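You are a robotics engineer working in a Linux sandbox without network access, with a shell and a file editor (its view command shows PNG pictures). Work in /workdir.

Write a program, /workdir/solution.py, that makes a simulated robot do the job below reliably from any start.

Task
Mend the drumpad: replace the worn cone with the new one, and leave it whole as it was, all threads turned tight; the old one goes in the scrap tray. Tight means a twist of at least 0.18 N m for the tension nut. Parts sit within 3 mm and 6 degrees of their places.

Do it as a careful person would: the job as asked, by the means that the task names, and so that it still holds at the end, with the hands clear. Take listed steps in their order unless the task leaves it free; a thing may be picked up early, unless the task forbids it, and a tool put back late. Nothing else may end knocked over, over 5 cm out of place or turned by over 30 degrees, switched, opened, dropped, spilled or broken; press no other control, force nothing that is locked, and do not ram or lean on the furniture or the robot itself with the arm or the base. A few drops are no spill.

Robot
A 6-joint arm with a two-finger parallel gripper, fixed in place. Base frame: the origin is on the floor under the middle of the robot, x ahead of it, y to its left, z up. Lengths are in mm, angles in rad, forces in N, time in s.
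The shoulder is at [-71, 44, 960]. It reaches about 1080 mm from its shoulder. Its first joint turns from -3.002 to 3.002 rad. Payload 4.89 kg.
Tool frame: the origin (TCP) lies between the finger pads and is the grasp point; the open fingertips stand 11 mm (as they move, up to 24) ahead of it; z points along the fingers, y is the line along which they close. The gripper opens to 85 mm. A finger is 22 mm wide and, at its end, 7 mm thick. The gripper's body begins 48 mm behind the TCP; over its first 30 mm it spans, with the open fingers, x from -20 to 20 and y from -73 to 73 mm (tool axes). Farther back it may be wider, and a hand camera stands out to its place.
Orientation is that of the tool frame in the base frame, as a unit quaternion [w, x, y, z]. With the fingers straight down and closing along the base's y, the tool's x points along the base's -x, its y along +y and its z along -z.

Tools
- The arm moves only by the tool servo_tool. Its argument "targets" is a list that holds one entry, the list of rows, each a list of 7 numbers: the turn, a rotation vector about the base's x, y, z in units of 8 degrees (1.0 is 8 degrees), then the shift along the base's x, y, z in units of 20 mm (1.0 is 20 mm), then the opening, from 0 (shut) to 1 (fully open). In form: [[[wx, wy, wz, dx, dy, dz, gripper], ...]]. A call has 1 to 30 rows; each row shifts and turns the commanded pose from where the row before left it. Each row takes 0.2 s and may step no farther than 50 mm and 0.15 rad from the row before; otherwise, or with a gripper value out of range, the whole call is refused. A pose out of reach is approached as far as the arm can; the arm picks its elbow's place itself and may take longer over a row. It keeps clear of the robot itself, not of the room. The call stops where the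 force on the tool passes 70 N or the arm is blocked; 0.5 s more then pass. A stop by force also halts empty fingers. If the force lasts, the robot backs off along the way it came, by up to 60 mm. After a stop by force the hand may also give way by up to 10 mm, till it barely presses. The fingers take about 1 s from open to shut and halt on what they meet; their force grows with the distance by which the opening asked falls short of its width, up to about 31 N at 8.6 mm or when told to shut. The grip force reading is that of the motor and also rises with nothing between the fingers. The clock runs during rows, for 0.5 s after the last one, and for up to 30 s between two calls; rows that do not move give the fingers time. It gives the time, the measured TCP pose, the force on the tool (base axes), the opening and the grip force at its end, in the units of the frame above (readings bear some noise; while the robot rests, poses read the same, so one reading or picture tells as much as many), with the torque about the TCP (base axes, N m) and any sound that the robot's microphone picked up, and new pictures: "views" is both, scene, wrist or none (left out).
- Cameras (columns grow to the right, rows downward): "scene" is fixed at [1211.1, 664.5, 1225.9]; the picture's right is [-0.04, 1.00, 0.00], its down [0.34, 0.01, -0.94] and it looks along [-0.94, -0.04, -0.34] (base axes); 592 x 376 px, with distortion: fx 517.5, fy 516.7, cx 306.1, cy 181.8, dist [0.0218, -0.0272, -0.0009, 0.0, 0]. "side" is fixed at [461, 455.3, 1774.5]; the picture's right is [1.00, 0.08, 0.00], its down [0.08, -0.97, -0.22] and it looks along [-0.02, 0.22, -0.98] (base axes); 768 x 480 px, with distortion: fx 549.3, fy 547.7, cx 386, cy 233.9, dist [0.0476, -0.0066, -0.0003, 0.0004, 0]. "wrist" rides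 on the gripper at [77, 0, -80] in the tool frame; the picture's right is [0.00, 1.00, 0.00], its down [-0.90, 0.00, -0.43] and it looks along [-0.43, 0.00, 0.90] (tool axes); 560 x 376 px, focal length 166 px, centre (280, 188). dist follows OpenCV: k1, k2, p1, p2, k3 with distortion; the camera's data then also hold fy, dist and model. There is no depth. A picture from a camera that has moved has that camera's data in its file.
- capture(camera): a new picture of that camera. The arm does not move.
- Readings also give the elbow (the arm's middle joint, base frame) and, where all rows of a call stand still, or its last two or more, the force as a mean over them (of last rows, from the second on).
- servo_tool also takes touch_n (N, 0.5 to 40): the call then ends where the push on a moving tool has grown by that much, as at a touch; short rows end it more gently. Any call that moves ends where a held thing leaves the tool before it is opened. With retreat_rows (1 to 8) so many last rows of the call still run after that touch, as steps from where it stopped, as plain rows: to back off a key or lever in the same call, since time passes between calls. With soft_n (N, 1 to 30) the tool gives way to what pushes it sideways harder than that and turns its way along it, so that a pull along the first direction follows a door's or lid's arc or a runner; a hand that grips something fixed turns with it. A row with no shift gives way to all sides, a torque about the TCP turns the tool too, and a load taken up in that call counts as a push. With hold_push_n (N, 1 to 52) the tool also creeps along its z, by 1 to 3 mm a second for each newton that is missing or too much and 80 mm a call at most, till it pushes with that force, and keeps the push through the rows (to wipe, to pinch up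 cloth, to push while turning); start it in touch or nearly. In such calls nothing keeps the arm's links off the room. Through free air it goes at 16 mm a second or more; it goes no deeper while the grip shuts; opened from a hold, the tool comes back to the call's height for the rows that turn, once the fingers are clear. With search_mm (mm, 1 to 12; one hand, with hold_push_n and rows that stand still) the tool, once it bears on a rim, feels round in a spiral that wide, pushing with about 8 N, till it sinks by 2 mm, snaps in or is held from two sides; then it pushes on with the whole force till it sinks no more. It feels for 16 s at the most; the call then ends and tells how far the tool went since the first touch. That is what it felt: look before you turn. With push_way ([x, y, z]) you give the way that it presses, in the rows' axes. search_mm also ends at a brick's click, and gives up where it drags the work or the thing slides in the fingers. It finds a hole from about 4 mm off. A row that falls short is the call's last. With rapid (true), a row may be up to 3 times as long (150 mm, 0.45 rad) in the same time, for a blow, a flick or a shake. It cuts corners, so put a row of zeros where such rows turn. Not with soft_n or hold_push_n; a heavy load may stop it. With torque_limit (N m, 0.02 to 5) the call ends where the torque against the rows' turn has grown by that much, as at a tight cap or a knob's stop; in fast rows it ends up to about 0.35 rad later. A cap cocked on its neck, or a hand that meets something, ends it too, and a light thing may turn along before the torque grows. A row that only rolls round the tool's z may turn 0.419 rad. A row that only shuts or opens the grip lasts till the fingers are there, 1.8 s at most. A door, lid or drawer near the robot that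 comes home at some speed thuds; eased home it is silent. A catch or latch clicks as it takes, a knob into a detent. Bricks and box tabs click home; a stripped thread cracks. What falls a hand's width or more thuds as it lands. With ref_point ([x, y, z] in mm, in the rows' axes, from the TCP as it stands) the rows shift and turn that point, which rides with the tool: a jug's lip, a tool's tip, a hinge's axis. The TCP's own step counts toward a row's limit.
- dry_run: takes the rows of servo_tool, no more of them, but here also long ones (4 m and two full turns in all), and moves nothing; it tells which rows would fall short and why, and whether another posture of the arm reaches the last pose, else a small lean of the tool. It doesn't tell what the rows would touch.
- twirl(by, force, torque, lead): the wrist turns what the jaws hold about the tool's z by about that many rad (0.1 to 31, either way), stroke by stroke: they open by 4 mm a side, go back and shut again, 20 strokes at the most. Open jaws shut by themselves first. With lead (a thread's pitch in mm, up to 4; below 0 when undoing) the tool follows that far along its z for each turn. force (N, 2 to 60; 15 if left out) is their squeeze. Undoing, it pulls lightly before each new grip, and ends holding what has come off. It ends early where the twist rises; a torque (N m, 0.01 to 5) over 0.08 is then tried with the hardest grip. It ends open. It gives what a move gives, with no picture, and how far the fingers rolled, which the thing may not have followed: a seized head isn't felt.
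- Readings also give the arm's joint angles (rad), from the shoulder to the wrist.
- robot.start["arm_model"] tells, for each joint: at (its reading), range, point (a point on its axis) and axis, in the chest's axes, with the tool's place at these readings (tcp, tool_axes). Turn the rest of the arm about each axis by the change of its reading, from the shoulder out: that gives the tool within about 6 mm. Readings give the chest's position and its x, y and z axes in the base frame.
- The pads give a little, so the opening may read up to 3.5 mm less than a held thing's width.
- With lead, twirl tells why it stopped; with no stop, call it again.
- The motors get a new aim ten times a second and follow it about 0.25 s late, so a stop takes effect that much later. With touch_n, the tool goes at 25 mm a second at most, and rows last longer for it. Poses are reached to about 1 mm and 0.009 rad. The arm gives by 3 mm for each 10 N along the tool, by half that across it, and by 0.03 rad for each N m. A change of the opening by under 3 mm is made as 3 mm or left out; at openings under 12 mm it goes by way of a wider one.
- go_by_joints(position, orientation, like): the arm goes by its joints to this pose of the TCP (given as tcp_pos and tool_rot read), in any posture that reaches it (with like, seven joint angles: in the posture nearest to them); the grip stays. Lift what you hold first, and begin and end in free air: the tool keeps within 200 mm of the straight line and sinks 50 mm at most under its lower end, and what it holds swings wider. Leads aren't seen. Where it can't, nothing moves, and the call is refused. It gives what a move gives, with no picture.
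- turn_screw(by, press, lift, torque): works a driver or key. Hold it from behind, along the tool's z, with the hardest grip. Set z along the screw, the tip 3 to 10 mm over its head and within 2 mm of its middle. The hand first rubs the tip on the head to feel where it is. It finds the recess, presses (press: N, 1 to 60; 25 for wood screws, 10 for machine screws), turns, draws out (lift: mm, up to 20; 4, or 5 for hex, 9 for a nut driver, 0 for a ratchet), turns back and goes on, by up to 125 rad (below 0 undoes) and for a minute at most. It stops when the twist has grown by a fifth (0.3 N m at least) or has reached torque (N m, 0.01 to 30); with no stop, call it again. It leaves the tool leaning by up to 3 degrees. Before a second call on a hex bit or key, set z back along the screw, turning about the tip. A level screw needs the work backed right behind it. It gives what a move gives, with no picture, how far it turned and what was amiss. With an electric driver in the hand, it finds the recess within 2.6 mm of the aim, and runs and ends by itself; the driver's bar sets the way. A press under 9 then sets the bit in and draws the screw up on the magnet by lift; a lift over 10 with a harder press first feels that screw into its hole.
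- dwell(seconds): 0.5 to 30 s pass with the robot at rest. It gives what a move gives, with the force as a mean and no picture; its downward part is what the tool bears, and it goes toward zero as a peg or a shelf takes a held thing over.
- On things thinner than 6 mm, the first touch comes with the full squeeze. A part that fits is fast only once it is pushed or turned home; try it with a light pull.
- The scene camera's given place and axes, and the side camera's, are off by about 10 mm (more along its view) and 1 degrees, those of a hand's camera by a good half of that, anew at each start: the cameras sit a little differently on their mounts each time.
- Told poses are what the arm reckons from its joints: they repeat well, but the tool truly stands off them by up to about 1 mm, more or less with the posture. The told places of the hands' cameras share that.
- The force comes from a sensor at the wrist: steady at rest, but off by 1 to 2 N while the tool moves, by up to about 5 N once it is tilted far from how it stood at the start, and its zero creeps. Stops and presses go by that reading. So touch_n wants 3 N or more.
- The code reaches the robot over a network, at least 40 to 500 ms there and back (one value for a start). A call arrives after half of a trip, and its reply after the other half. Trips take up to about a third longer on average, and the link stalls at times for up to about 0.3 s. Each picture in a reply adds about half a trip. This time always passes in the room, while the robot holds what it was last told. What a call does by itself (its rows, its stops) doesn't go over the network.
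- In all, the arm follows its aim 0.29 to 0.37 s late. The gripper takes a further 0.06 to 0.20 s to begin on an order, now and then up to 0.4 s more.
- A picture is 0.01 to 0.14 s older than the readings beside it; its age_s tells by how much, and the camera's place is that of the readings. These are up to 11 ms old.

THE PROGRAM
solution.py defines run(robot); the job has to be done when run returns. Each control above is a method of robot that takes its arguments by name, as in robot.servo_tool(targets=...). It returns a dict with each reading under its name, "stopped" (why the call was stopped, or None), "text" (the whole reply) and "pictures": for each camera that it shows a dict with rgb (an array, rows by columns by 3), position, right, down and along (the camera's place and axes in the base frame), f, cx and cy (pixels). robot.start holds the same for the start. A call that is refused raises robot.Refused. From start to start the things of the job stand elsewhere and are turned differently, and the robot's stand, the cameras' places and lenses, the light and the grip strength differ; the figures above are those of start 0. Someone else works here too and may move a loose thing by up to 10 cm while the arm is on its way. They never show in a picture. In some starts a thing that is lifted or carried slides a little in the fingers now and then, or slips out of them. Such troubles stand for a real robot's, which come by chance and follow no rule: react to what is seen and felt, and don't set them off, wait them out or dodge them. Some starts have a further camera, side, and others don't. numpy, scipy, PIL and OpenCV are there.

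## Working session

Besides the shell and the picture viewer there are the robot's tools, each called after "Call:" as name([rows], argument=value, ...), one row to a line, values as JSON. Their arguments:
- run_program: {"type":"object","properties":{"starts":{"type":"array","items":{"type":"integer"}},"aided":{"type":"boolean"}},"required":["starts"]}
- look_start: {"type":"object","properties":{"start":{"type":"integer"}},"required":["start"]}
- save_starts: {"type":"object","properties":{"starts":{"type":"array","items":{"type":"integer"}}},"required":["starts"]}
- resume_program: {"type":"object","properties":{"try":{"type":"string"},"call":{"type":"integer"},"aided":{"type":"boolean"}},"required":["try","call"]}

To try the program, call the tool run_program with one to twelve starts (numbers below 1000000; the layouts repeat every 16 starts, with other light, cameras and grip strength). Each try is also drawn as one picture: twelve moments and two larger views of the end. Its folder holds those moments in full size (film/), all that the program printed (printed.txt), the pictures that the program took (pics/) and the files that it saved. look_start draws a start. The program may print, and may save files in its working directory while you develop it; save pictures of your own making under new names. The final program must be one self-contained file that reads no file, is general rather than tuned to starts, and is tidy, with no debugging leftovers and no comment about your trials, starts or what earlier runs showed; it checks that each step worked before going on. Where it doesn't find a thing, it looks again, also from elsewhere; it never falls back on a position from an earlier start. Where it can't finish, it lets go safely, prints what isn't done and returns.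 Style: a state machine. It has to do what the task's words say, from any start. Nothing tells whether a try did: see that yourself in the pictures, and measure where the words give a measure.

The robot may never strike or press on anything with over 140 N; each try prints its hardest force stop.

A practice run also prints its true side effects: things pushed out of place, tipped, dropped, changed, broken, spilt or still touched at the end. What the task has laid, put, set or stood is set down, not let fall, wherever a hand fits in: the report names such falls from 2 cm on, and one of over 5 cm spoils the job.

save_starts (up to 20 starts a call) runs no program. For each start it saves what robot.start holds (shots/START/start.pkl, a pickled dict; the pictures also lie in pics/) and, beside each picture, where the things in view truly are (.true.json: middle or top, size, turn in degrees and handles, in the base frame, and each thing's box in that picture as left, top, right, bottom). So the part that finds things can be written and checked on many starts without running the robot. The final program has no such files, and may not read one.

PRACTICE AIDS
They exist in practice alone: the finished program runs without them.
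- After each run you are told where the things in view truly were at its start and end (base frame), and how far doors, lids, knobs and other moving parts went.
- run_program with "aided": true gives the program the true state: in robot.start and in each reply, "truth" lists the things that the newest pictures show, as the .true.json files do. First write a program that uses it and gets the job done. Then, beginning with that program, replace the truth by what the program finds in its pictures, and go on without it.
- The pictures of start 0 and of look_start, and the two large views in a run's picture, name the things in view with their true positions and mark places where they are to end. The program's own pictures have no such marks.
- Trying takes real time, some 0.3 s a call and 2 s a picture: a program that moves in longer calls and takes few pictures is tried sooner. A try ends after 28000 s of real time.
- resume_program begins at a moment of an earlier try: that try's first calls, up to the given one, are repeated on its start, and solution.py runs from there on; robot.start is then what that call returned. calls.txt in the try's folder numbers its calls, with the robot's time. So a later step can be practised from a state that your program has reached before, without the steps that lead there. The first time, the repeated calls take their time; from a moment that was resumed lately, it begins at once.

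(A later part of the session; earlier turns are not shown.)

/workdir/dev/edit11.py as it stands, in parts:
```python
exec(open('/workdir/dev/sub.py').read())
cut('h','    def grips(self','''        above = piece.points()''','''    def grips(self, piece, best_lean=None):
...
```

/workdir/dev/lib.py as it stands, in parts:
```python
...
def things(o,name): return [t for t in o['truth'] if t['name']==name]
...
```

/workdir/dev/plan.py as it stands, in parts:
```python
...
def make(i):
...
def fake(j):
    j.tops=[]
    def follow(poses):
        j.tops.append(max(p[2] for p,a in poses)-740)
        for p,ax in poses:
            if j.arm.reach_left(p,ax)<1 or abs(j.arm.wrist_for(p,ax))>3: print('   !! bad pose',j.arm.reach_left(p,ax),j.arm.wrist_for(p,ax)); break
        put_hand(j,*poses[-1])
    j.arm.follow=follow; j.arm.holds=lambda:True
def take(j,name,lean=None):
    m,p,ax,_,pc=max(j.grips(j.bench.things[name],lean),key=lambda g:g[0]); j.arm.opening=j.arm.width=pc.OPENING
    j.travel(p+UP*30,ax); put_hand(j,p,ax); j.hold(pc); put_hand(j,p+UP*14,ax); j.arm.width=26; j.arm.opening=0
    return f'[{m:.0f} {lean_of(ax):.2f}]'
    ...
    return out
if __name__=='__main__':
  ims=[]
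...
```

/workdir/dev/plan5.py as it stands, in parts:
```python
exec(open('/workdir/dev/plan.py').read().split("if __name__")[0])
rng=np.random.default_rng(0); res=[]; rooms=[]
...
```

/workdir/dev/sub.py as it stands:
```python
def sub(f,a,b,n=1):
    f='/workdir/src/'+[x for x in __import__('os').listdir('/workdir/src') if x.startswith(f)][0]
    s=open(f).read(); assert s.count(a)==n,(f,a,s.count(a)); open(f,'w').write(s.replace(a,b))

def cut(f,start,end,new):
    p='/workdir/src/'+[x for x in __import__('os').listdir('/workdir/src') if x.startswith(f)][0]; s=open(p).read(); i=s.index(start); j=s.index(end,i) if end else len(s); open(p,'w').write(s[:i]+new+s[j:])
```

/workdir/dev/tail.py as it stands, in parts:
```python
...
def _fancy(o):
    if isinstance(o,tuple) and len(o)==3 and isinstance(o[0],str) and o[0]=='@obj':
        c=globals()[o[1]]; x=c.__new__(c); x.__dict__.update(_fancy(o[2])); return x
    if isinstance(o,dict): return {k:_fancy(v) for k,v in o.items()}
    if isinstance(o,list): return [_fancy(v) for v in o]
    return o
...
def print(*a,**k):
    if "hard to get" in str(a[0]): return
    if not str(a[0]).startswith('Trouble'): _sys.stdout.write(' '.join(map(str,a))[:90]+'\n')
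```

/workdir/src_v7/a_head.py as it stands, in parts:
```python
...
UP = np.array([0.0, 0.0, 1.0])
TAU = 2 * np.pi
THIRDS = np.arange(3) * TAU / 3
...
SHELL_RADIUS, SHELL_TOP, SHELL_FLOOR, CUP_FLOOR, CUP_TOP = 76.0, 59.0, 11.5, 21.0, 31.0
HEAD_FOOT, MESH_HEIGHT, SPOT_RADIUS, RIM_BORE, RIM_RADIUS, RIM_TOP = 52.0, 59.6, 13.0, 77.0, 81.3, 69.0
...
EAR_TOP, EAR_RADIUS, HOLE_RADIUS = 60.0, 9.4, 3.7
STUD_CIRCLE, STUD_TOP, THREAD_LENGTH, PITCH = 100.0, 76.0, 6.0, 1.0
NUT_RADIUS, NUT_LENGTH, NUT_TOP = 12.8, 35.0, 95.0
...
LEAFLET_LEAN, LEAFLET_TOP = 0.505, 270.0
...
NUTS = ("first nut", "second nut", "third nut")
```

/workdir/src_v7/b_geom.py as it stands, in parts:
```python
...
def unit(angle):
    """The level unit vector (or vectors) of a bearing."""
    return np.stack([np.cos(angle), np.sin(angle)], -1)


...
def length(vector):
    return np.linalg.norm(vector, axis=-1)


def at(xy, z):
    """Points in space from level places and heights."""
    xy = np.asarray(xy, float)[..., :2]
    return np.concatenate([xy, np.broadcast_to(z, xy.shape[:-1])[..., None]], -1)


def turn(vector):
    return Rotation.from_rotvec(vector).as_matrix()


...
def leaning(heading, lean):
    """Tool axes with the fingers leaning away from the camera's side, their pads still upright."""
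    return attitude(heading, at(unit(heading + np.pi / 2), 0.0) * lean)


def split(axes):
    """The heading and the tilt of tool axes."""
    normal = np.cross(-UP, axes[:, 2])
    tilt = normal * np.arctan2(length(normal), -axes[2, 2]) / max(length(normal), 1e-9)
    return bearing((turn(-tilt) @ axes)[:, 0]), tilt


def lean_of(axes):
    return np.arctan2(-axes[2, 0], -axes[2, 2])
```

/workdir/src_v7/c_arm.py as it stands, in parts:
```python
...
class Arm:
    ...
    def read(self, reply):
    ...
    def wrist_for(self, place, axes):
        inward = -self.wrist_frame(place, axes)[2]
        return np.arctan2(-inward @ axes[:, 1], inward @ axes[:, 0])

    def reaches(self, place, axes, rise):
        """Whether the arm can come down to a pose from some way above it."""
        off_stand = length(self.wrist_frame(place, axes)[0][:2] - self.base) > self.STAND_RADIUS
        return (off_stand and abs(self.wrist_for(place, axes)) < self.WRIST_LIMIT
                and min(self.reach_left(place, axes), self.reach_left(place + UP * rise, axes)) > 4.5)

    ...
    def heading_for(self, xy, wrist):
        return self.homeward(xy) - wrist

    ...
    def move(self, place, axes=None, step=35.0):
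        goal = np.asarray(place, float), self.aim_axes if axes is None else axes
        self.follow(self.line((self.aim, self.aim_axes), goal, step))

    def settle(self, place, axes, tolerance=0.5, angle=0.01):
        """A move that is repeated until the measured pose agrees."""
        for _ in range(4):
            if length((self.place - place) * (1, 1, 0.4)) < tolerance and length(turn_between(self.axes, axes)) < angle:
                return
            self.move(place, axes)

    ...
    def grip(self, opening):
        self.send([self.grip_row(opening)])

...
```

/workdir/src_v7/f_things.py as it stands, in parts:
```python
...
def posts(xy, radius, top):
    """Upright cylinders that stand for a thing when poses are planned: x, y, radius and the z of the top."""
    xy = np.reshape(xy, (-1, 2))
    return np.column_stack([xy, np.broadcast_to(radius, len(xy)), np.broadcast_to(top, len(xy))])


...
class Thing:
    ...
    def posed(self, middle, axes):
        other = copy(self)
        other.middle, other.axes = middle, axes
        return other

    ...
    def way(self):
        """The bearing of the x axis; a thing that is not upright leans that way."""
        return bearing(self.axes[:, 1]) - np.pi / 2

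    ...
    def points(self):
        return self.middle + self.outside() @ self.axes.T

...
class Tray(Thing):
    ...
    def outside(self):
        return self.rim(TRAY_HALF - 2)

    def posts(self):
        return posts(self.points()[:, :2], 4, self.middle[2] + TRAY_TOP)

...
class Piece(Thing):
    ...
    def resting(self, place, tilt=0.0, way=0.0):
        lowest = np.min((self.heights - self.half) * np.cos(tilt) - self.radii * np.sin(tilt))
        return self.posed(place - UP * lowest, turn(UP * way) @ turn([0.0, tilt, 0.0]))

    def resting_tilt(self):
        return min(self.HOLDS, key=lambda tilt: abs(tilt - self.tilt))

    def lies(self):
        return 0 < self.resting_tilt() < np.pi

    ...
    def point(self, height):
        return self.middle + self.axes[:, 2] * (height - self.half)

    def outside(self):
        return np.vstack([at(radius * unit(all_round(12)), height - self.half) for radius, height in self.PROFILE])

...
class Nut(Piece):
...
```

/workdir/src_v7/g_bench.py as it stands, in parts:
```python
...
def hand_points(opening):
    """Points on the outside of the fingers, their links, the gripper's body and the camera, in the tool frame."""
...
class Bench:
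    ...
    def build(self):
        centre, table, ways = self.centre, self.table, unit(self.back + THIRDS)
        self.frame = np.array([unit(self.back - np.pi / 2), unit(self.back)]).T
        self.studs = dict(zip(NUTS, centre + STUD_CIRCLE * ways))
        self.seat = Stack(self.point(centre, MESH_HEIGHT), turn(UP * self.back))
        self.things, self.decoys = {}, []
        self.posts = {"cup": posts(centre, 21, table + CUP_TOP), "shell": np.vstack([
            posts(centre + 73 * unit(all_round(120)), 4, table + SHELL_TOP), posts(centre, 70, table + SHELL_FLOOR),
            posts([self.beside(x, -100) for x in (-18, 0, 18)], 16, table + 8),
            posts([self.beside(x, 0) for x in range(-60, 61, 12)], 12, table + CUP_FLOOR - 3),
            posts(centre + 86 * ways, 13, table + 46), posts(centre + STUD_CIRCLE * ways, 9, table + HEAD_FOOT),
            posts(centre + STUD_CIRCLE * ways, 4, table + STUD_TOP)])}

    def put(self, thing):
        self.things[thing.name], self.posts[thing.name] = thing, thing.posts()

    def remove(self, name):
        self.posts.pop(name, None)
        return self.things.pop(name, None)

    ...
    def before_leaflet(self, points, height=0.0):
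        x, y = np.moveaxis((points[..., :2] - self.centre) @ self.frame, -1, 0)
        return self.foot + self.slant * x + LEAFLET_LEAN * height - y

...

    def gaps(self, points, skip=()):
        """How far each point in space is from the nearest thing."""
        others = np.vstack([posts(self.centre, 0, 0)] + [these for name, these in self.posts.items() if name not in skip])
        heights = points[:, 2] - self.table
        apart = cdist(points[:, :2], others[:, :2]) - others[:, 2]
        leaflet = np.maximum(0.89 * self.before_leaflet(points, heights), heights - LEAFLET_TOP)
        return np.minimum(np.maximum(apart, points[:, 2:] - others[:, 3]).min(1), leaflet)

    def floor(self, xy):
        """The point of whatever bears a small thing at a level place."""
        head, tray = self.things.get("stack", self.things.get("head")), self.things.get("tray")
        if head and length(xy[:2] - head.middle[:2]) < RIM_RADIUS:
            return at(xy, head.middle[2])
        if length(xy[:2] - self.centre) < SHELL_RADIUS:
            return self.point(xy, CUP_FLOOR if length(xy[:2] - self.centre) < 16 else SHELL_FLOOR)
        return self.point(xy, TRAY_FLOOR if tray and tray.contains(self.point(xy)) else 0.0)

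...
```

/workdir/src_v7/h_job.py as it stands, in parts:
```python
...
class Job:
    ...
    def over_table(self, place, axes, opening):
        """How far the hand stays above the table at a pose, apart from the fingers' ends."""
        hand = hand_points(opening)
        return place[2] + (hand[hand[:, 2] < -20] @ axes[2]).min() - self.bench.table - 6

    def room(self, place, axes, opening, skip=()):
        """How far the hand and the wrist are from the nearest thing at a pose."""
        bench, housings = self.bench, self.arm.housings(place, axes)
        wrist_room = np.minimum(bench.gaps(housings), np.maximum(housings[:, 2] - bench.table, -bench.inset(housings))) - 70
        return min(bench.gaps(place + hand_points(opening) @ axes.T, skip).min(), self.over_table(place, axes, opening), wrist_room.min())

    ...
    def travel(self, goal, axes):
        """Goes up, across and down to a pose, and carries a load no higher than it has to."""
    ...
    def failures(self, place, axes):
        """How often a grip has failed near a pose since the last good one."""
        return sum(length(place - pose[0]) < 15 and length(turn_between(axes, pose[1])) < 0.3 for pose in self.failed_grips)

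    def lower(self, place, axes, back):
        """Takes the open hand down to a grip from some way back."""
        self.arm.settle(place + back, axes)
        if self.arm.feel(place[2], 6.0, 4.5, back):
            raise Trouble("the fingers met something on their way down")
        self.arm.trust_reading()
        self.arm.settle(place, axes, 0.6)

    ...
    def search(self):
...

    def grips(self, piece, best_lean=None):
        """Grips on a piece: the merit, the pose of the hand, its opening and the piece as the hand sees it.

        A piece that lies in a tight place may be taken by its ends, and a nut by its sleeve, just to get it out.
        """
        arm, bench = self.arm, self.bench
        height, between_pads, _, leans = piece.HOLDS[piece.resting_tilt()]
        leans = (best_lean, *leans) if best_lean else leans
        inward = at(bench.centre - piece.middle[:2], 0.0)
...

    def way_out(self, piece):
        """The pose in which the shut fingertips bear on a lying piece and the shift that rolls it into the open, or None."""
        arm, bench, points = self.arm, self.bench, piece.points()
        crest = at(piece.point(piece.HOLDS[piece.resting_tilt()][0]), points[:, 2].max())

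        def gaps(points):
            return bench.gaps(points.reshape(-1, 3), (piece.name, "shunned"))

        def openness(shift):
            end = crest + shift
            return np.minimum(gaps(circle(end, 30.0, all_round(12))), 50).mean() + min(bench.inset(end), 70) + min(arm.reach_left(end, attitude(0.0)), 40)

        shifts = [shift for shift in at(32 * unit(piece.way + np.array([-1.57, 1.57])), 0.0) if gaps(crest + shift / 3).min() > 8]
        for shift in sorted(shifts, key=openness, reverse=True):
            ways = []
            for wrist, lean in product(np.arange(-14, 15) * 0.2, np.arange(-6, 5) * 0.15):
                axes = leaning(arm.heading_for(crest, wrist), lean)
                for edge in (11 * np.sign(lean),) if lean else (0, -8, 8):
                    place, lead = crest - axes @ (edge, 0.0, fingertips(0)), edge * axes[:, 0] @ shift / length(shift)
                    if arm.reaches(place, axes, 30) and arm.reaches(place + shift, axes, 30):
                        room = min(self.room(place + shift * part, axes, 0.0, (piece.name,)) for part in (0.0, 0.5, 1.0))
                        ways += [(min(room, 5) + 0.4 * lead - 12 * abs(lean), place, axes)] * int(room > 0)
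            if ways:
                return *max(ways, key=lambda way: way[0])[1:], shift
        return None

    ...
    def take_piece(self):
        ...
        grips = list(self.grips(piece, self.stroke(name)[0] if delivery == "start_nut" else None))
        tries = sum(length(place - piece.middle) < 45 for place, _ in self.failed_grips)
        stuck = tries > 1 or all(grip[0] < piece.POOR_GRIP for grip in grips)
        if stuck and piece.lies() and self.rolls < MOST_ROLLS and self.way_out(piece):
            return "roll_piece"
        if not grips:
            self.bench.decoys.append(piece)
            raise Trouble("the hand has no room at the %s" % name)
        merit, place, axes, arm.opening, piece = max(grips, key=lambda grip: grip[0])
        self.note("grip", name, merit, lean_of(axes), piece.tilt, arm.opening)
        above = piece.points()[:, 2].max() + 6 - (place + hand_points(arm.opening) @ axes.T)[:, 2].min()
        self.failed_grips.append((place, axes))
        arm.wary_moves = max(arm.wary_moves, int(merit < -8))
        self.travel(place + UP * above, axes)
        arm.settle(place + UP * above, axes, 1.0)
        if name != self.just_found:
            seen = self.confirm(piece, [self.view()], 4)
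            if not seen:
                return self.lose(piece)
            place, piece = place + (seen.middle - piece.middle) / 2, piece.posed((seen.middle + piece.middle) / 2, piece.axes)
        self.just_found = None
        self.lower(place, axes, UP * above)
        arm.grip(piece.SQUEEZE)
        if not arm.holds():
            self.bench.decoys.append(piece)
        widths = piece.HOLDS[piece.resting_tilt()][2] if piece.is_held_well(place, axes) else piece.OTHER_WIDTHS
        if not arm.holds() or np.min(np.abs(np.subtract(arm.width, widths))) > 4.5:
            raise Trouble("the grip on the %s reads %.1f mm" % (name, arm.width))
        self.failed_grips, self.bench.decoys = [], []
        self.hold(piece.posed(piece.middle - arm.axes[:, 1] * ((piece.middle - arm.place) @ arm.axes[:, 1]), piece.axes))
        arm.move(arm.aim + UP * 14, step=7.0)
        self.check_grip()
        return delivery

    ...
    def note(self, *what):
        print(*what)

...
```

View /workdir/v/a.png

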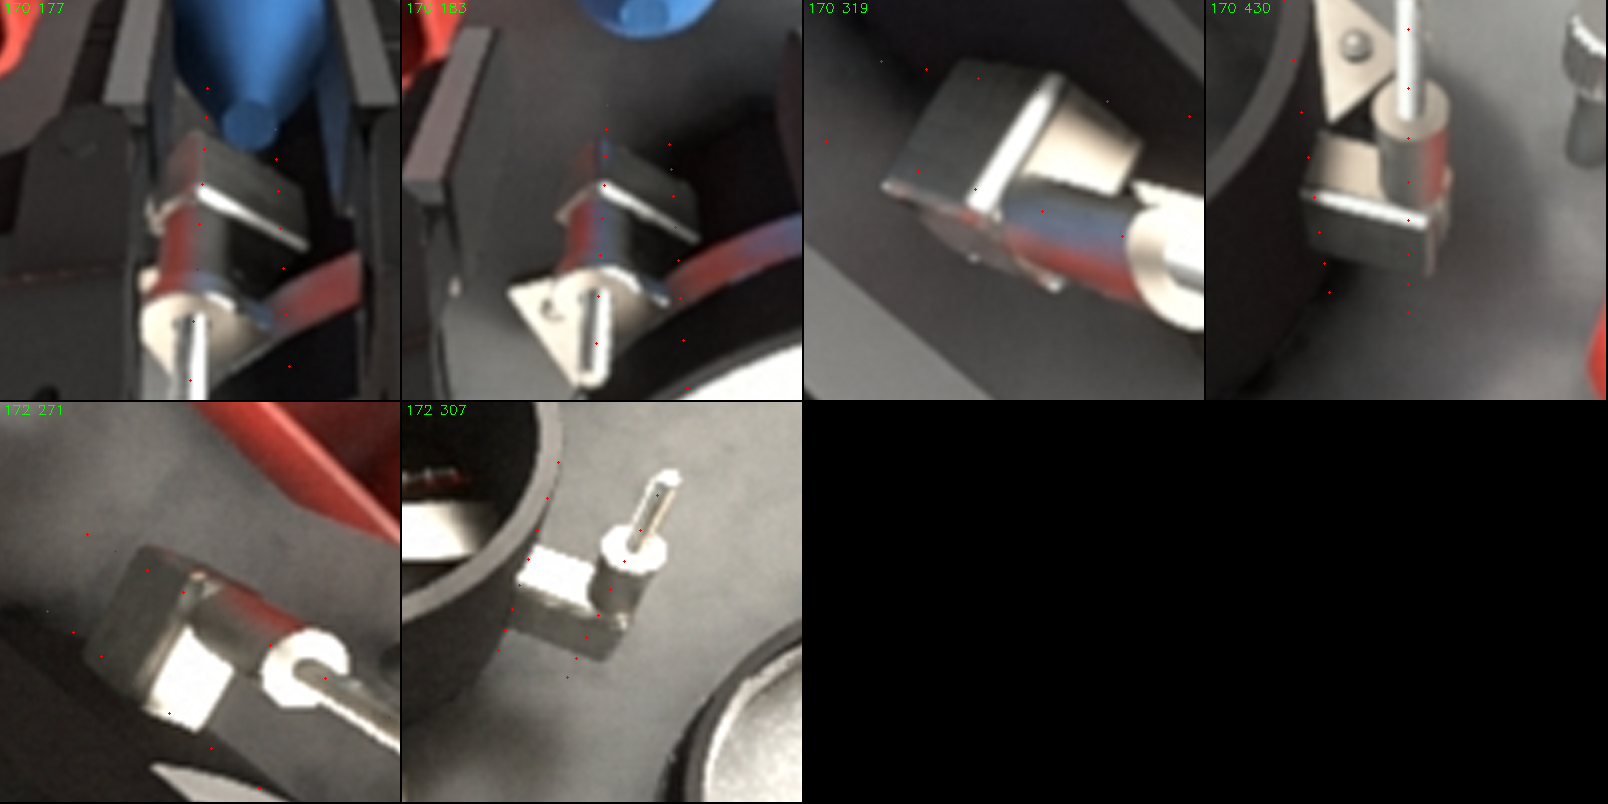

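```bash
cd /workdir; cat > dev/s1.py <<'E'
exec(open('/workdir/dev/load.py').read())
import re
tot=0
for run in sorted(glob.glob('/workdir/runs/0*')):
    try: L=open(run+'/notes.txt').read().split('\n')
    except Exception: continue
    tot+=1
    for k,l in enumerate(L):
        if '!!' in l and ('left the' in l) and not any('DROP' in x for x in L[max(k-3,0):k]):
            n=int(re.search(r'#(\d+)',l).group(1))
            try:
                s,log,marks=pickle.load(open(run+'/log.pkl','rb'))
                ms=[m for m in marks if m[1]>=n]; d=_fancy(pickle.loads(ms[0][2])[0]); b=d['bench']; held=d['held']
                p=np.array(log[n-1][2]['tcp_pos']); rel=lambda p:np.array([*((p[:2]-b.centre)@b.frame),p[2]-b.table]).round()
                row=re.search(r'row (\d+)',l); nrows=len(log[n-1][1]['targets'][0]); end=None
                for m in ms[1:]:
                    e=_fancy(pickle.loads(m[2])[0])
                    if held.name in e['bench'].things and not e['missing']: t=e['bench'].things[held.name]; end=(rel(t.middle),int(np.degrees(t.tilt)),'r%d'%length(t.middle[:2]-b.centre)); break
                print(run[-12:],l.split('!! ')[1].split()[0],held.name,row and row.group(1),'/',nrows,rel(p),'->',end)
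            except Exception as e: print(run[-12:],'?',l.split('!! ')[1][:60])
print(tot)
E
python dev/s1.py
```

```text
/015_start56 ? take_cone Trouble('a move ended early: stopped in row 4: the
/015_start62 ? park_nut Trouble('a move ended early: stopped in row 8: the 
/016_start74 take_piece new cone 2 / 2 [  96. -122.   43.] -> (array([  96., -122.,   18.]), 0, 'r155')
/017_start81 take_piece new cone 2 / 2 [-100.  100.   40.] -> (array([-99., 100.,  18.]), 0, 'r140')
/017_start85 take_piece new cone 1 / 2 [-219.   64.   33.] -> (array([-219.,   65.,   18.]), 0, 'r228')
/017_start89 take_piece new cone 1 / 2 [-228.   43.   29.] -> (array([-198.,   94.,   18.]), 0, 'r219')
018_start102 start_nut first nut 5 / 17 [-113.   84.  141.] -> (array([-184.,  -97.,   15.]), 76, 'r208')
018_start102 put_aside first nut 24 / 29 [-209.   84.   81.] -> (array([-191.,   96.,   11.]), 76, 'r213')
018_start106 start_nut third nut 4 / 30 [-197.  -93.  140.] -> (array([-187.,  -98.,   22.]), 180, 'r210')
/018_start97 search third nut 13 / 16 [ 17. -97. 150.] -> None
019_start111 put_aside first nut 5 / 25 [  6. 102. 140.] -> (array([-24., 151.,  18.]), 180, 'r152')
019_start111 put_aside first nut 6 / 19 [-175.   90.   82.] -> (array([-196.,   93.,   11.]), 76, 'r217')
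019_start112 park_part stack None / 15 [125. -99.  63.] -> None
020_start122 park_part stack None / 30 [  95. -134.   41.] -> (array([ 181., -137.,    8.]), 0, 'r226')
020_start122 fit_part stack None / 19 [-83.   3.  98.] -> (array([ 0.,  0., 60.]), 0, 'r0')
020_start123 park_part stack None / 16 [149. -50.  62.] -> (array([ 0.,  0., 60.]), 0, 'r0')
020_start123 take_part head None / 14 [-19. -59. 131.] -> (array([13., -3., 66.]), 1, 'r12')
020_start123 take_part stack None / 13 [-81.   1. 121.] -> (array([ 0.,  0., 60.]), 0, 'r0')
021_start132 put_aside third nut 5 / 13 [ 86. -71. 141.] -> None
021_start135 park_part hoop None / 18 [-305.   26.   67.] -> (array([-233.,  -20.,    4.]), 0, 'r233')
021_start135 fit_part head None / 16 [-79.  -1.  88.] -> (array([ 0.,  0., 60.]), 0, 'r0')
021_start136 take_part hoop None / 22 [ 177. -106.   44.] -> (array([ 261., -106.,    4.]), 0, 'r281')
021_start137 take_part head None / 28 [ 112. -147.  157.] -> (array([176., -82.,   8.]), 0, 'r194')
021_start143 take_part head None / 30 [114. -50. 188.] -> (array([153.,  32.,  37.]), 20, 'r156')
022_start147 take_piece worn cone 2 / 2 [ 1. -2. 69.] -> (array([ 1., -1., 39.]), 0, 'r0')
022_start148 start_nut first nut 6 / 17 [-82. 113. 141.] -> (array([-76., 120.,  11.]), 76, 'r141')
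022_start149 start_nut third nut 5 / 18 [  99. -113.  140.] -> (array([  98., -113.,   18.]), 0, 'r149')
022_start150 put_aside third nut 27 / 27 [ 145. -132.   67.] -> (array([  43., -163.,   11.]), 76, 'r168')
022_start153 start_nut third nut 7 / 15 [-96.   2. 130.] -> (array([-137.,   19.,   18.]), 0, 'r138')
023_start156 put_aside second nut 27 / 27 [-141.   40.   56.] -> (array([-142.,    6.,   11.]), 76, 'r142')
029_start171 put_aside third nut 4 / 13 [ 86. -50. 141.] -> (array([ 87., -50.,  84.]), 0, 'r100')
029_start173 fit_part stack None / 16 [-84.  -0.  93.] -> (array([ 0.,  0., 60.]), 0, 'r0')
029_start175 scrap_cone worn cone 15 / 15 [-28.  -8. 110.] -> (array([-51., -17.,  35.]), 89, 'r53')
031_start166 put_aside second nut 4 / 15 [-147.   72.  119.] -> (array([-141.,   83.,   11.]), 76, 'r163')
143
```

```bash
cd /workdir; cat > dev/plan6.py <<'E'
exec(open('/workdir/dev/plan.py').read().split("if __name__")[0])
# nuts that rest against the drum
rng=np.random.default_rng(1); res=[]
def blocked(b,n):
    p=np.vstack([n.points(),n.middle+(n.outside()*(1,1,0.4))@n.axes.T]); d=p[:,:2]-b.centre; g=length(d).min()-76
    for k in range(3):
        u=unit(b.back+THIRDS[k]); a=d@u; t=d@unit(b.back+THIRDS[k]+np.pi/2)
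        g=min(g,np.maximum(np.maximum(a-107,60-a),np.maximum(abs(t)-8,b.table+16-p[:,2])).min())
    return min(g,b.gaps(p,('shell','stack',n.name,*NUTS)).min(),np.maximum(abs((d@b.frame)[:,0])-30,abs((d@b.frame)[:,1]+95)-20).min())
for i in range(16):
    j=make(i); b=j.bench; fake(j); b.remove('first nut'); b.remove('second nut'); out=[]
    for k in range(8):
        while True:
            n=Nut('second nut').resting(b.point(b.centre+unit(rng.uniform(0,TAU))*rng.uniform(85,125)),rng.choice([1.33]*6+[0,np.pi]),rng.uniform(0,TAU))
            if 0<blocked(b,n)<4: break
        b.put(n); t0=time.time(); g=list(j.grips(n)); m=max(g,key=lambda g:g[0]) if g else None; dt=time.time()-t0
        w=(not m or m[0]<-25) and n.lies() and bool(j.way_out(n))
        res.append((m[0] if m else -99,w,n.tilt)); out.append('%d:%s%s'%(np.degrees(n.tilt),'%.0f'%m[0] if m else '-','r'*w))
    print(i,' '.join(out),'%.1f'%dt)
res=np.array(res); print('grip',np.mean(res[:,0]>-60),'good',np.mean(res[:,0]>-28),'none at all',np.mean((res[:,0]<-60)&(res[:,1]==0)))
E
python dev/plan6.py | tail -1; cat > /tmp/e.py <<'E'
exec(open('/workdir/dev/sub.py').read())
sub('g','posts(centre + 86 * ways, 13, table + 46), posts(centre + STUD_CIRCLE * ways, 9, table + HEAD_FOOT),\n            posts(centre + STUD_CIRCLE * ways, 4, table + STUD_TOP)])}',
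 'posts([centre + radius * ways for radius in (80, 89)], 9.5, table + LUG_TOP),\n            posts(centre + STUD_CIRCLE * ways, 9, table + HEAD_FOOT), posts(centre + STUD_CIRCLE * ways, 4, table + STUD_TOP)])}')
sub('a','STUD_CIRCLE, STUD_TOP, THREAD_LENGTH, PITCH = 100.0, 76.0, 6.0, 1.0','LUG_TOP, STUD_CIRCLE, STUD_TOP, THREAD_LENGTH, PITCH = 38.0, 100.0, 76.0, 6.0, 1.0')
cut('g','    def gaps(self, points, skip=()):','    def floor(self','''    def gaps(self, points, skip=(), ducking=False):
        """How far each point in space is from the nearest thing. Only when ducking is there room under what sits on the drum."""
        others = np.vstack([posts(self.centre, 0, 0)] + [these for name, these in self.posts.items() if name not in skip])
        heights = points[:, 2] - self.table
        apart = np.maximum(cdist(points[:, :2], others[:, :2]) - others[:, 2], points[:, 2:] - others[:, 3])
        if ducking:
            on_drum = others[:, 3] > self.table + SHELL_TOP + 5
            apart[:, on_drum] = np.maximum(apart[:, on_drum], HEAD_FOOT - 8 - heights[:, None])
        return np.minimum(apart.min(1), np.maximum(0.89 * self.before_leaflet(points, heights), heights - LEAFLET_TOP))

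''')
sub('h','def room(self, place, axes, opening, skip=()):','def room(self, place, axes, opening, skip=(), ducking=False):')
sub('h','''        return min(bench.gaps(place + hand_points(opening) @ axes.T, skip).min(), self.over_table(place, axes, opening), wrist_room.min())''',
'''        hand_room = bench.gaps(place + hand_points(opening) @ axes.T, skip, ducking)
        return min(hand_room.min(), wrist_room.min(), self.over_table(place, axes, opening))''')
cut('h','    def grips(self, piece, best_lean=None):','    def way_out(self','''    def holds_on(self, piece, side, best_lean):
        """Ways to take a piece: the point between the pads, the heading, a flaw, the opening and the leans, the best first.

        A piece that lies in a tight place may be taken in other ways than by its sides, just to get it out.
        """
        leans = ((best_lean,) if best_lean else ()) + piece.HOLDS[piece.resting_tilt()][3]
        any_lean = 0.0, -0.3, 0.3, -0.5, 0.5, -0.7, 0.7
        for opening in piece.OPENING, piece.OPENING - 10:
            if piece.lies():
                yield side, piece.way + np.pi, 0, opening, leans
                yield side, piece.way, 5, opening, [lean for lean in leans if lean > -0.4]
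            else:
                yield from [(side, heading, 0, opening, leans) for heading in self.arm.heading_for(side, np.arange(-14, 15) * 0.2)]
        if piece.lies():
            for change, more in product(piece.OTHER_TURNS, (6, -2)):
                yield at(piece.middle, side[2]), piece.way + change, 14, piece.OPENING + more, any_lean
        if piece.lies() and isinstance(piece, Nut):
            for change, height in product((0.0, np.pi), (5.0, 0.0)):
                yield piece.point(height) + UP * 3, piece.way + change, 13 - height, 28.0, any_lean

    def way_in(self, piece, place, axes, opening, skip):
        """The room at a grip and the way back from it: straight up, or along the fingers from under what sits on the drum."""
        above = piece.points()[:, 2].max() + 6 - place[2] - (hand_points(opening) @ axes[2]).min()
        ways = [(self.room(place, axes, opening, skip), UP * above)]
        if ways[0][0] < 2 and abs(lean_of(axes)) > 0.25:
            back = -48 * axes[:, 2]
            ways.append((min(self.room(place + back * part, axes, opening, skip, part < 1) for part in (0, 0.25, 0.5, 1)), back))
        return max(ways, key=lambda way: way[0])

    def grips(self, piece, best_lean=None):
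        """Grips on a piece: the merit, the pose of the hand, its opening, its way back and the piece as the hand sees it."""
        arm, bench = self.arm, self.bench
        height, between_pads = piece.HOLDS[piece.resting_tilt()][:2]
        inward = at(bench.centre - piece.middle[:2], 0.0)
        in_shell = length(inward) < SHELL_RADIUS and piece.middle[2] < bench.table + HEAD_FOOT
        in_cup, off_wall = in_shell and length(inward) < 5, 0.13 * inward * in_shell
        skip = piece.name, "shunned", "cup" if in_cup else ""
        for target, heading, flaw, opening, leans in self.holds_on(piece, piece.point(height) + UP * 4.5 * in_cup, best_lean):
            if bench.gaps(target + at(np.linspace(-0.5, 0.5, 15)[:, None] * opening * unit(heading + np.pi / 2), 0.0), skip, True).min() < -0.5:
                continue
            as_seen = piece.posed(piece.middle, turn(UP * (0.0 if piece.lies() else heading - piece.way)) @ piece.axes)
            for lean in leans:
                axes = leaning(heading, lean)
                place = target + off_wall - axes @ between_pads
                place[2] = max(place[2], bench.floor(piece.middle)[2] + 1.2 - (hand_points(25.0) @ axes[2]).min())
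                if arm.reaches(place, axes, 45) and (way := self.way_in(piece, place, axes, opening, skip))[0] > -3:
                    room, back = way
                    flaws = flaw + 14 * abs(lean - leans[0]) + 0.7 * abs(opening - piece.OPENING) + 25 * self.failures(place, axes)
                    merit = min(room, 14) + 6 * min(room - 2, 0) - flaws - 0.2 * abs(arm.wrist_for(place, axes) - arm.wrist)
                    yield merit, place, axes, opening, back, as_seen

''')
sub('h','merit, place, axes, arm.opening, piece = max(grips','merit, place, axes, arm.opening, back, piece = max(grips')
sub('h','''        above = piece.points()[:, 2].max() + 6 - (place + hand_points(arm.opening) @ axes.T)[:, 2].min()
''','')
sub('h','''        self.travel(place + UP * above, axes)
        arm.settle(place + UP * above, axes, 1.0)
        if name''','''        self.travel(place + back, axes)
        arm.settle(place + back, axes, 1.0)
        if name''')
sub('h','self.lower(place, axes, UP * above)\n        arm.grip(piece.SQ','self.lower(place, axes, back)\n        arm.grip(piece.SQ')
sub('h','arm.move(arm.aim + UP * 14, step=7.0)','arm.move(arm.aim + back, step=7.0)')
sub('h','self.note("grip", name, merit, lean_of(axes), piece.tilt, arm.opening)','self.note("grip", name, merit, lean_of(axes), piece.tilt, arm.opening, back)')
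E
python /tmp/e.py; sed -i 's/m,p,ax,_,pc=max/m,p,ax,_,_,pc=max/' dev/plan.py; python dev/plan6.py
```

```text
0 76:-39r 76:- 0:-33 76:-r 76:- 76:-r 76:- 76:-30 0.0Traceback (most recent call last):
  File "/workdir/dev/plan6.py", line 18, in <module>
    res.append((m[0] if m else -99,w,n.tilt)); out.append('%d:%s%s'%(np.degrees(n.tilt),'%.0f'%m[0] if m else '-','r'*w))
                                                                                                                  ~~~^~
TypeError: can't multiply sequence by non-int of type 'numpy.bool'
Traceback (most recent call last):
  File "/workdir/dev/plan6.py", line 18, in <module>
    res.append((m[0] if m else -99,w,n.tilt)); out.append('%d:%s%s'%(np.degrees(n.tilt),'%.0f'%m[0] if m else '-','r'*w))
                                                                                                                  ~~~^~
TypeError: can't multiply sequence by non-int of type 'numpy.bool'
```

```bash
cd /workdir; ls; ls dev src; wc -l src/*.py; diff -r src src_v7
```

```text
dev
overview.py
pics
runs
shots
solution.py
src
src_v2
src_v3
src_v4
src_v5
src_v6
src_v7
start0
v
dev:
build.py
c1.py
c2.py
c3.py
calls.py
collect.py
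d1.py
e1.py
e2.py
e3.py
e4.py
e5.py
e6.py
e7.py
edit1.py
edit10.py
edit11.py
edit12.py
edit13.py
edit2.py
edit3.py
edit4.py
edit5.py
edit6.py
edit7.py
edit8.py
edit9.py
fits.pkl
l1.py
l2.py
lib.py
load.py
mk8.py
mont.py
n.py
plan.py
plan2.py
plan3.py
plan4.py
plan5.py
plan6.py
poses.pkl
q.py
r1.py
r10.py
r11.py
r2.py
r3.py
r4.py
r5.py
r6.py
r7.py
r8.py
r9.py
rings.pkl
s1.py
src_v1
sub.py
t1.py
t10.py
t2.py
t3.py
t4.py
t5.py
t6.py
t7.py
t8.py
t9.py
tail.py
v1.py
v2.py
v3.py
v4.py
w1.py
x_cycle.py
x_drop.py
x_drop2.py
x_drop3.py
x_drop4.py
x_evidence.py
x_torque.py
x_torque2.py

src:
a_head.py
b_geom.py
c_arm.py
d_view.py
e_drum.py
f_things.py
g_bench.py
h_job.py
    42 src/a_head.py
    53 src/b_geom.py
   174 src/c_arm.py
   130 src/d_view.py
   157 src/e_drum.py
   307 src/f_things.py
   222 src/g_bench.py
   951 src/h_job.py
  2036 total
diff -r src/a_head.py src_v7/a_head.py
30c30
< LUG_TOP, STUD_CIRCLE, STUD_TOP, THREAD_LENGTH, PITCH = 38.0, 100.0, 76.0, 6.0, 1.0
---
> STUD_CIRCLE, STUD_TOP, THREAD_LENGTH, PITCH = 100.0, 76.0, 6.0, 1.0
diff -r src/g_bench.py src_v7/g_bench.py
71,72c71,72
<             posts([centre + radius * ways for radius in (80, 89)], 9.5, table + LUG_TOP),
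<             posts(centre + STUD_CIRCLE * ways, 9, table + HEAD_FOOT), posts(centre + STUD_CIRCLE * ways, 4, table + STUD_TOP)])}
---
>             posts(centre + 86 * ways, 13, table + 46), posts(centre + STUD_CIRCLE * ways, 9, table + HEAD_FOOT),
>             posts(centre + STUD_CIRCLE * ways, 4, table + STUD_TOP)])}
129,130c129,130
<     def gaps(self, points, skip=(), ducking=False):
<         """How far each point in space is from the nearest thing. Only when ducking is there room under what sits on the drum."""
---
>     def gaps(self, points, skip=()):
>         """How far each point in space is from the nearest thing."""
133,137c133,135
<         apart = np.maximum(cdist(points[:, :2], others[:, :2]) - others[:, 2], points[:, 2:] - others[:, 3])
<         if ducking:
<             on_drum = others[:, 3] > self.table + SHELL_TOP + 5
<             apart[:, on_drum] = np.maximum(apart[:, on_drum], HEAD_FOOT - 8 - heights[:, None])
<         return np.minimum(apart.min(1), np.maximum(0.89 * self.before_leaflet(points, heights), heights - LEAFLET_TOP))
---
>         apart = cdist(points[:, :2], others[:, :2]) - others[:, 2]
>         leaflet = np.maximum(0.89 * self.before_leaflet(points, heights), heights - LEAFLET_TOP)
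>         return np.minimum(np.maximum(apart, points[:, 2:] - others[:, 3]).min(1), leaflet)
diff -r src/h_job.py src_v7/h_job.py
35c35
<     def room(self, place, axes, opening, skip=(), ducking=False):
---
>     def room(self, place, axes, opening, skip=()):
39,40c39
<         hand_room = bench.gaps(place + hand_points(opening) @ axes.T, skip, ducking)
<         return min(hand_room.min(), wrist_room.min(), self.over_table(place, axes, opening))
---
>         return min(bench.gaps(place + hand_points(opening) @ axes.T, skip).min(), self.over_table(place, axes, opening), wrist_room.min())
375,376c374,375
<     def holds_on(self, piece, side, best_lean):
<         """Ways to take a piece: the point between the pads, the heading, a flaw, the opening and the leans, the best first.
---
>     def grips(self, piece, best_lean=None):
>         """Grips on a piece: the merit, the pose of the hand, its opening and the piece as the hand sees it.
378c377
<         A piece that lies in a tight place may be taken in other ways than by its sides, just to get it out.
---
>         A piece that lies in a tight place may be taken by its ends, and a nut by its sleeve, just to get it out.
380,405d378
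<         leans = ((best_lean,) if best_lean else ()) + piece.HOLDS[piece.resting_tilt()][3]
<         any_lean = 0.0, -0.3, 0.3, -0.5, 0.5, -0.7, 0.7
<         for opening in piece.OPENING, piece.OPENING - 10:
<             if piece.lies():
<                 yield side, piece.way + np.pi, 0, opening, leans
<                 yield side, piece.way, 5, opening, [lean for lean in leans if lean > -0.4]
<             else:
<                 yield from [(side, heading, 0, opening, leans) for heading in self.arm.heading_for(side, np.arange(-14, 15) * 0.2)]
<         if piece.lies():
<             for change, more in product(piece.OTHER_TURNS, (6, -2)):
<                 yield at(piece.middle, side[2]), piece.way + change, 14, piece.OPENING + more, any_lean
<         if piece.lies() and isinstance(piece, Nut):
<             for change, height in product((0.0, np.pi), (5.0, 0.0)):
<                 yield piece.point(height) + UP * 3, piece.way + change, 13 - height, 28.0, any_lean
< 
<     def way_in(self, piece, place, axes, opening, skip):
<         """The room at a grip and the way back from it: straight up, or along the fingers from under what sits on the drum."""
<         above = piece.points()[:, 2].max() + 6 - place[2] - (hand_points(opening) @ axes[2]).min()
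<         ways = [(self.room(place, axes, opening, skip), UP * above)]
<         if ways[0][0] < 2 and abs(lean_of(axes)) > 0.25:
<             back = -48 * axes[:, 2]
<             ways.append((min(self.room(place + back * part, axes, opening, skip, part < 1) for part in (0, 0.25, 0.5, 1)), back))
<         return max(ways, key=lambda way: way[0])
< 
<     def grips(self, piece, best_lean=None):
<         """Grips on a piece: the merit, the pose of the hand, its opening, its way back and the piece as the hand sees it."""
407c380,381
<         height, between_pads = piece.HOLDS[piece.resting_tilt()][:2]
---
>         height, between_pads, _, leans = piece.HOLDS[piece.resting_tilt()]
>         leans = (best_lean, *leans) if best_lean else leans
410a385,395
>         side = piece.point(height) + UP * (4.5 if in_cup else 0.0)
>         if piece.lies():
>             ways = [(side, piece.way + np.pi, 0, leans), (side, piece.way, 5, [lean for lean in leans if lean > -0.4])]
>         else:
>             ways = [(side, heading, 0, leans) for heading in arm.heading_for(side, np.arange(-14, 15) * 0.2)]
>         ways = [(*way, piece.OPENING - less) for way in ways for less in (0, 10)]
>         if piece.lies():
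>             ways += [(at(piece.middle, side[2]), piece.way + change, 14, (0.0, -0.3, 0.3, -0.5, 0.5, -0.7, 0.7), piece.OPENING + more)
>                      for change in piece.OTHER_TURNS for more in (6, -2)]
>         if piece.lies() and isinstance(piece, Nut):
>             ways += [(piece.point(5.0) + UP * 3, piece.way + change, 8, (0.0, -0.2, 0.2), 28.0) for change in (0.0, np.pi)]
412,416c397,398
<         for target, heading, flaw, opening, leans in self.holds_on(piece, piece.point(height) + UP * 4.5 * in_cup, best_lean):
<             if bench.gaps(target + at(np.linspace(-0.5, 0.5, 15)[:, None] * opening * unit(heading + np.pi / 2), 0.0), skip, True).min() < -0.5:
<                 continue
<             as_seen = piece.posed(piece.middle, turn(UP * (0.0 if piece.lies() else heading - piece.way)) @ piece.axes)
<             for lean in leans:
---
>         for target, heading, flaw, these_leans, opening in ways:
>             for lean in these_leans:
418,421c400,401
<                 place = target + off_wall - axes @ between_pads
<                 place[2] = max(place[2], bench.floor(piece.middle)[2] + 1.2 - (hand_points(25.0) @ axes[2]).min())
<                 if arm.reaches(place, axes, 45) and (way := self.way_in(piece, place, axes, opening, skip))[0] > -3:
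<                     room, back = way
---
>                 place, jaws = target + off_wall - axes @ between_pads, target + np.linspace(-0.5, 0.5, 15)[:, None] * axes[:, 1] * opening
>                 if arm.reaches(place, axes, 45) and (room := self.room(place, axes, opening, skip)) > -3 and bench.gaps(jaws, skip).min() > -0.5:
424c404
<                     yield merit, place, axes, opening, back, as_seen
---
>                     yield merit, place, axes, opening, piece.posed(piece.middle, turn(UP * (0.0 if piece.lies() else heading - piece.way)) @ piece.axes)
479,480c459,461
<         merit, place, axes, arm.opening, back, piece = max(grips, key=lambda grip: grip[0])
<         self.note("grip", name, merit, lean_of(axes), piece.tilt, arm.opening, back)
---
>         merit, place, axes, arm.opening, piece = max(grips, key=lambda grip: grip[0])
>         self.note("grip", name, merit, lean_of(axes), piece.tilt, arm.opening)
>         above = piece.points()[:, 2].max() + 6 - (place + hand_points(arm.opening) @ axes.T)[:, 2].min()
483,484c464,465
<         self.travel(place + back, axes)
<         arm.settle(place + back, axes, 1.0)
---
>         self.travel(place + UP * above, axes)
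>         arm.settle(place + UP * above, axes, 1.0)
491c472
<         self.lower(place, axes, back)
---
>         self.lower(place, axes, UP * above)
500c481
<         arm.move(arm.aim + back, step=7.0)
---
>         arm.move(arm.aim + UP * 14, step=7.0)
```

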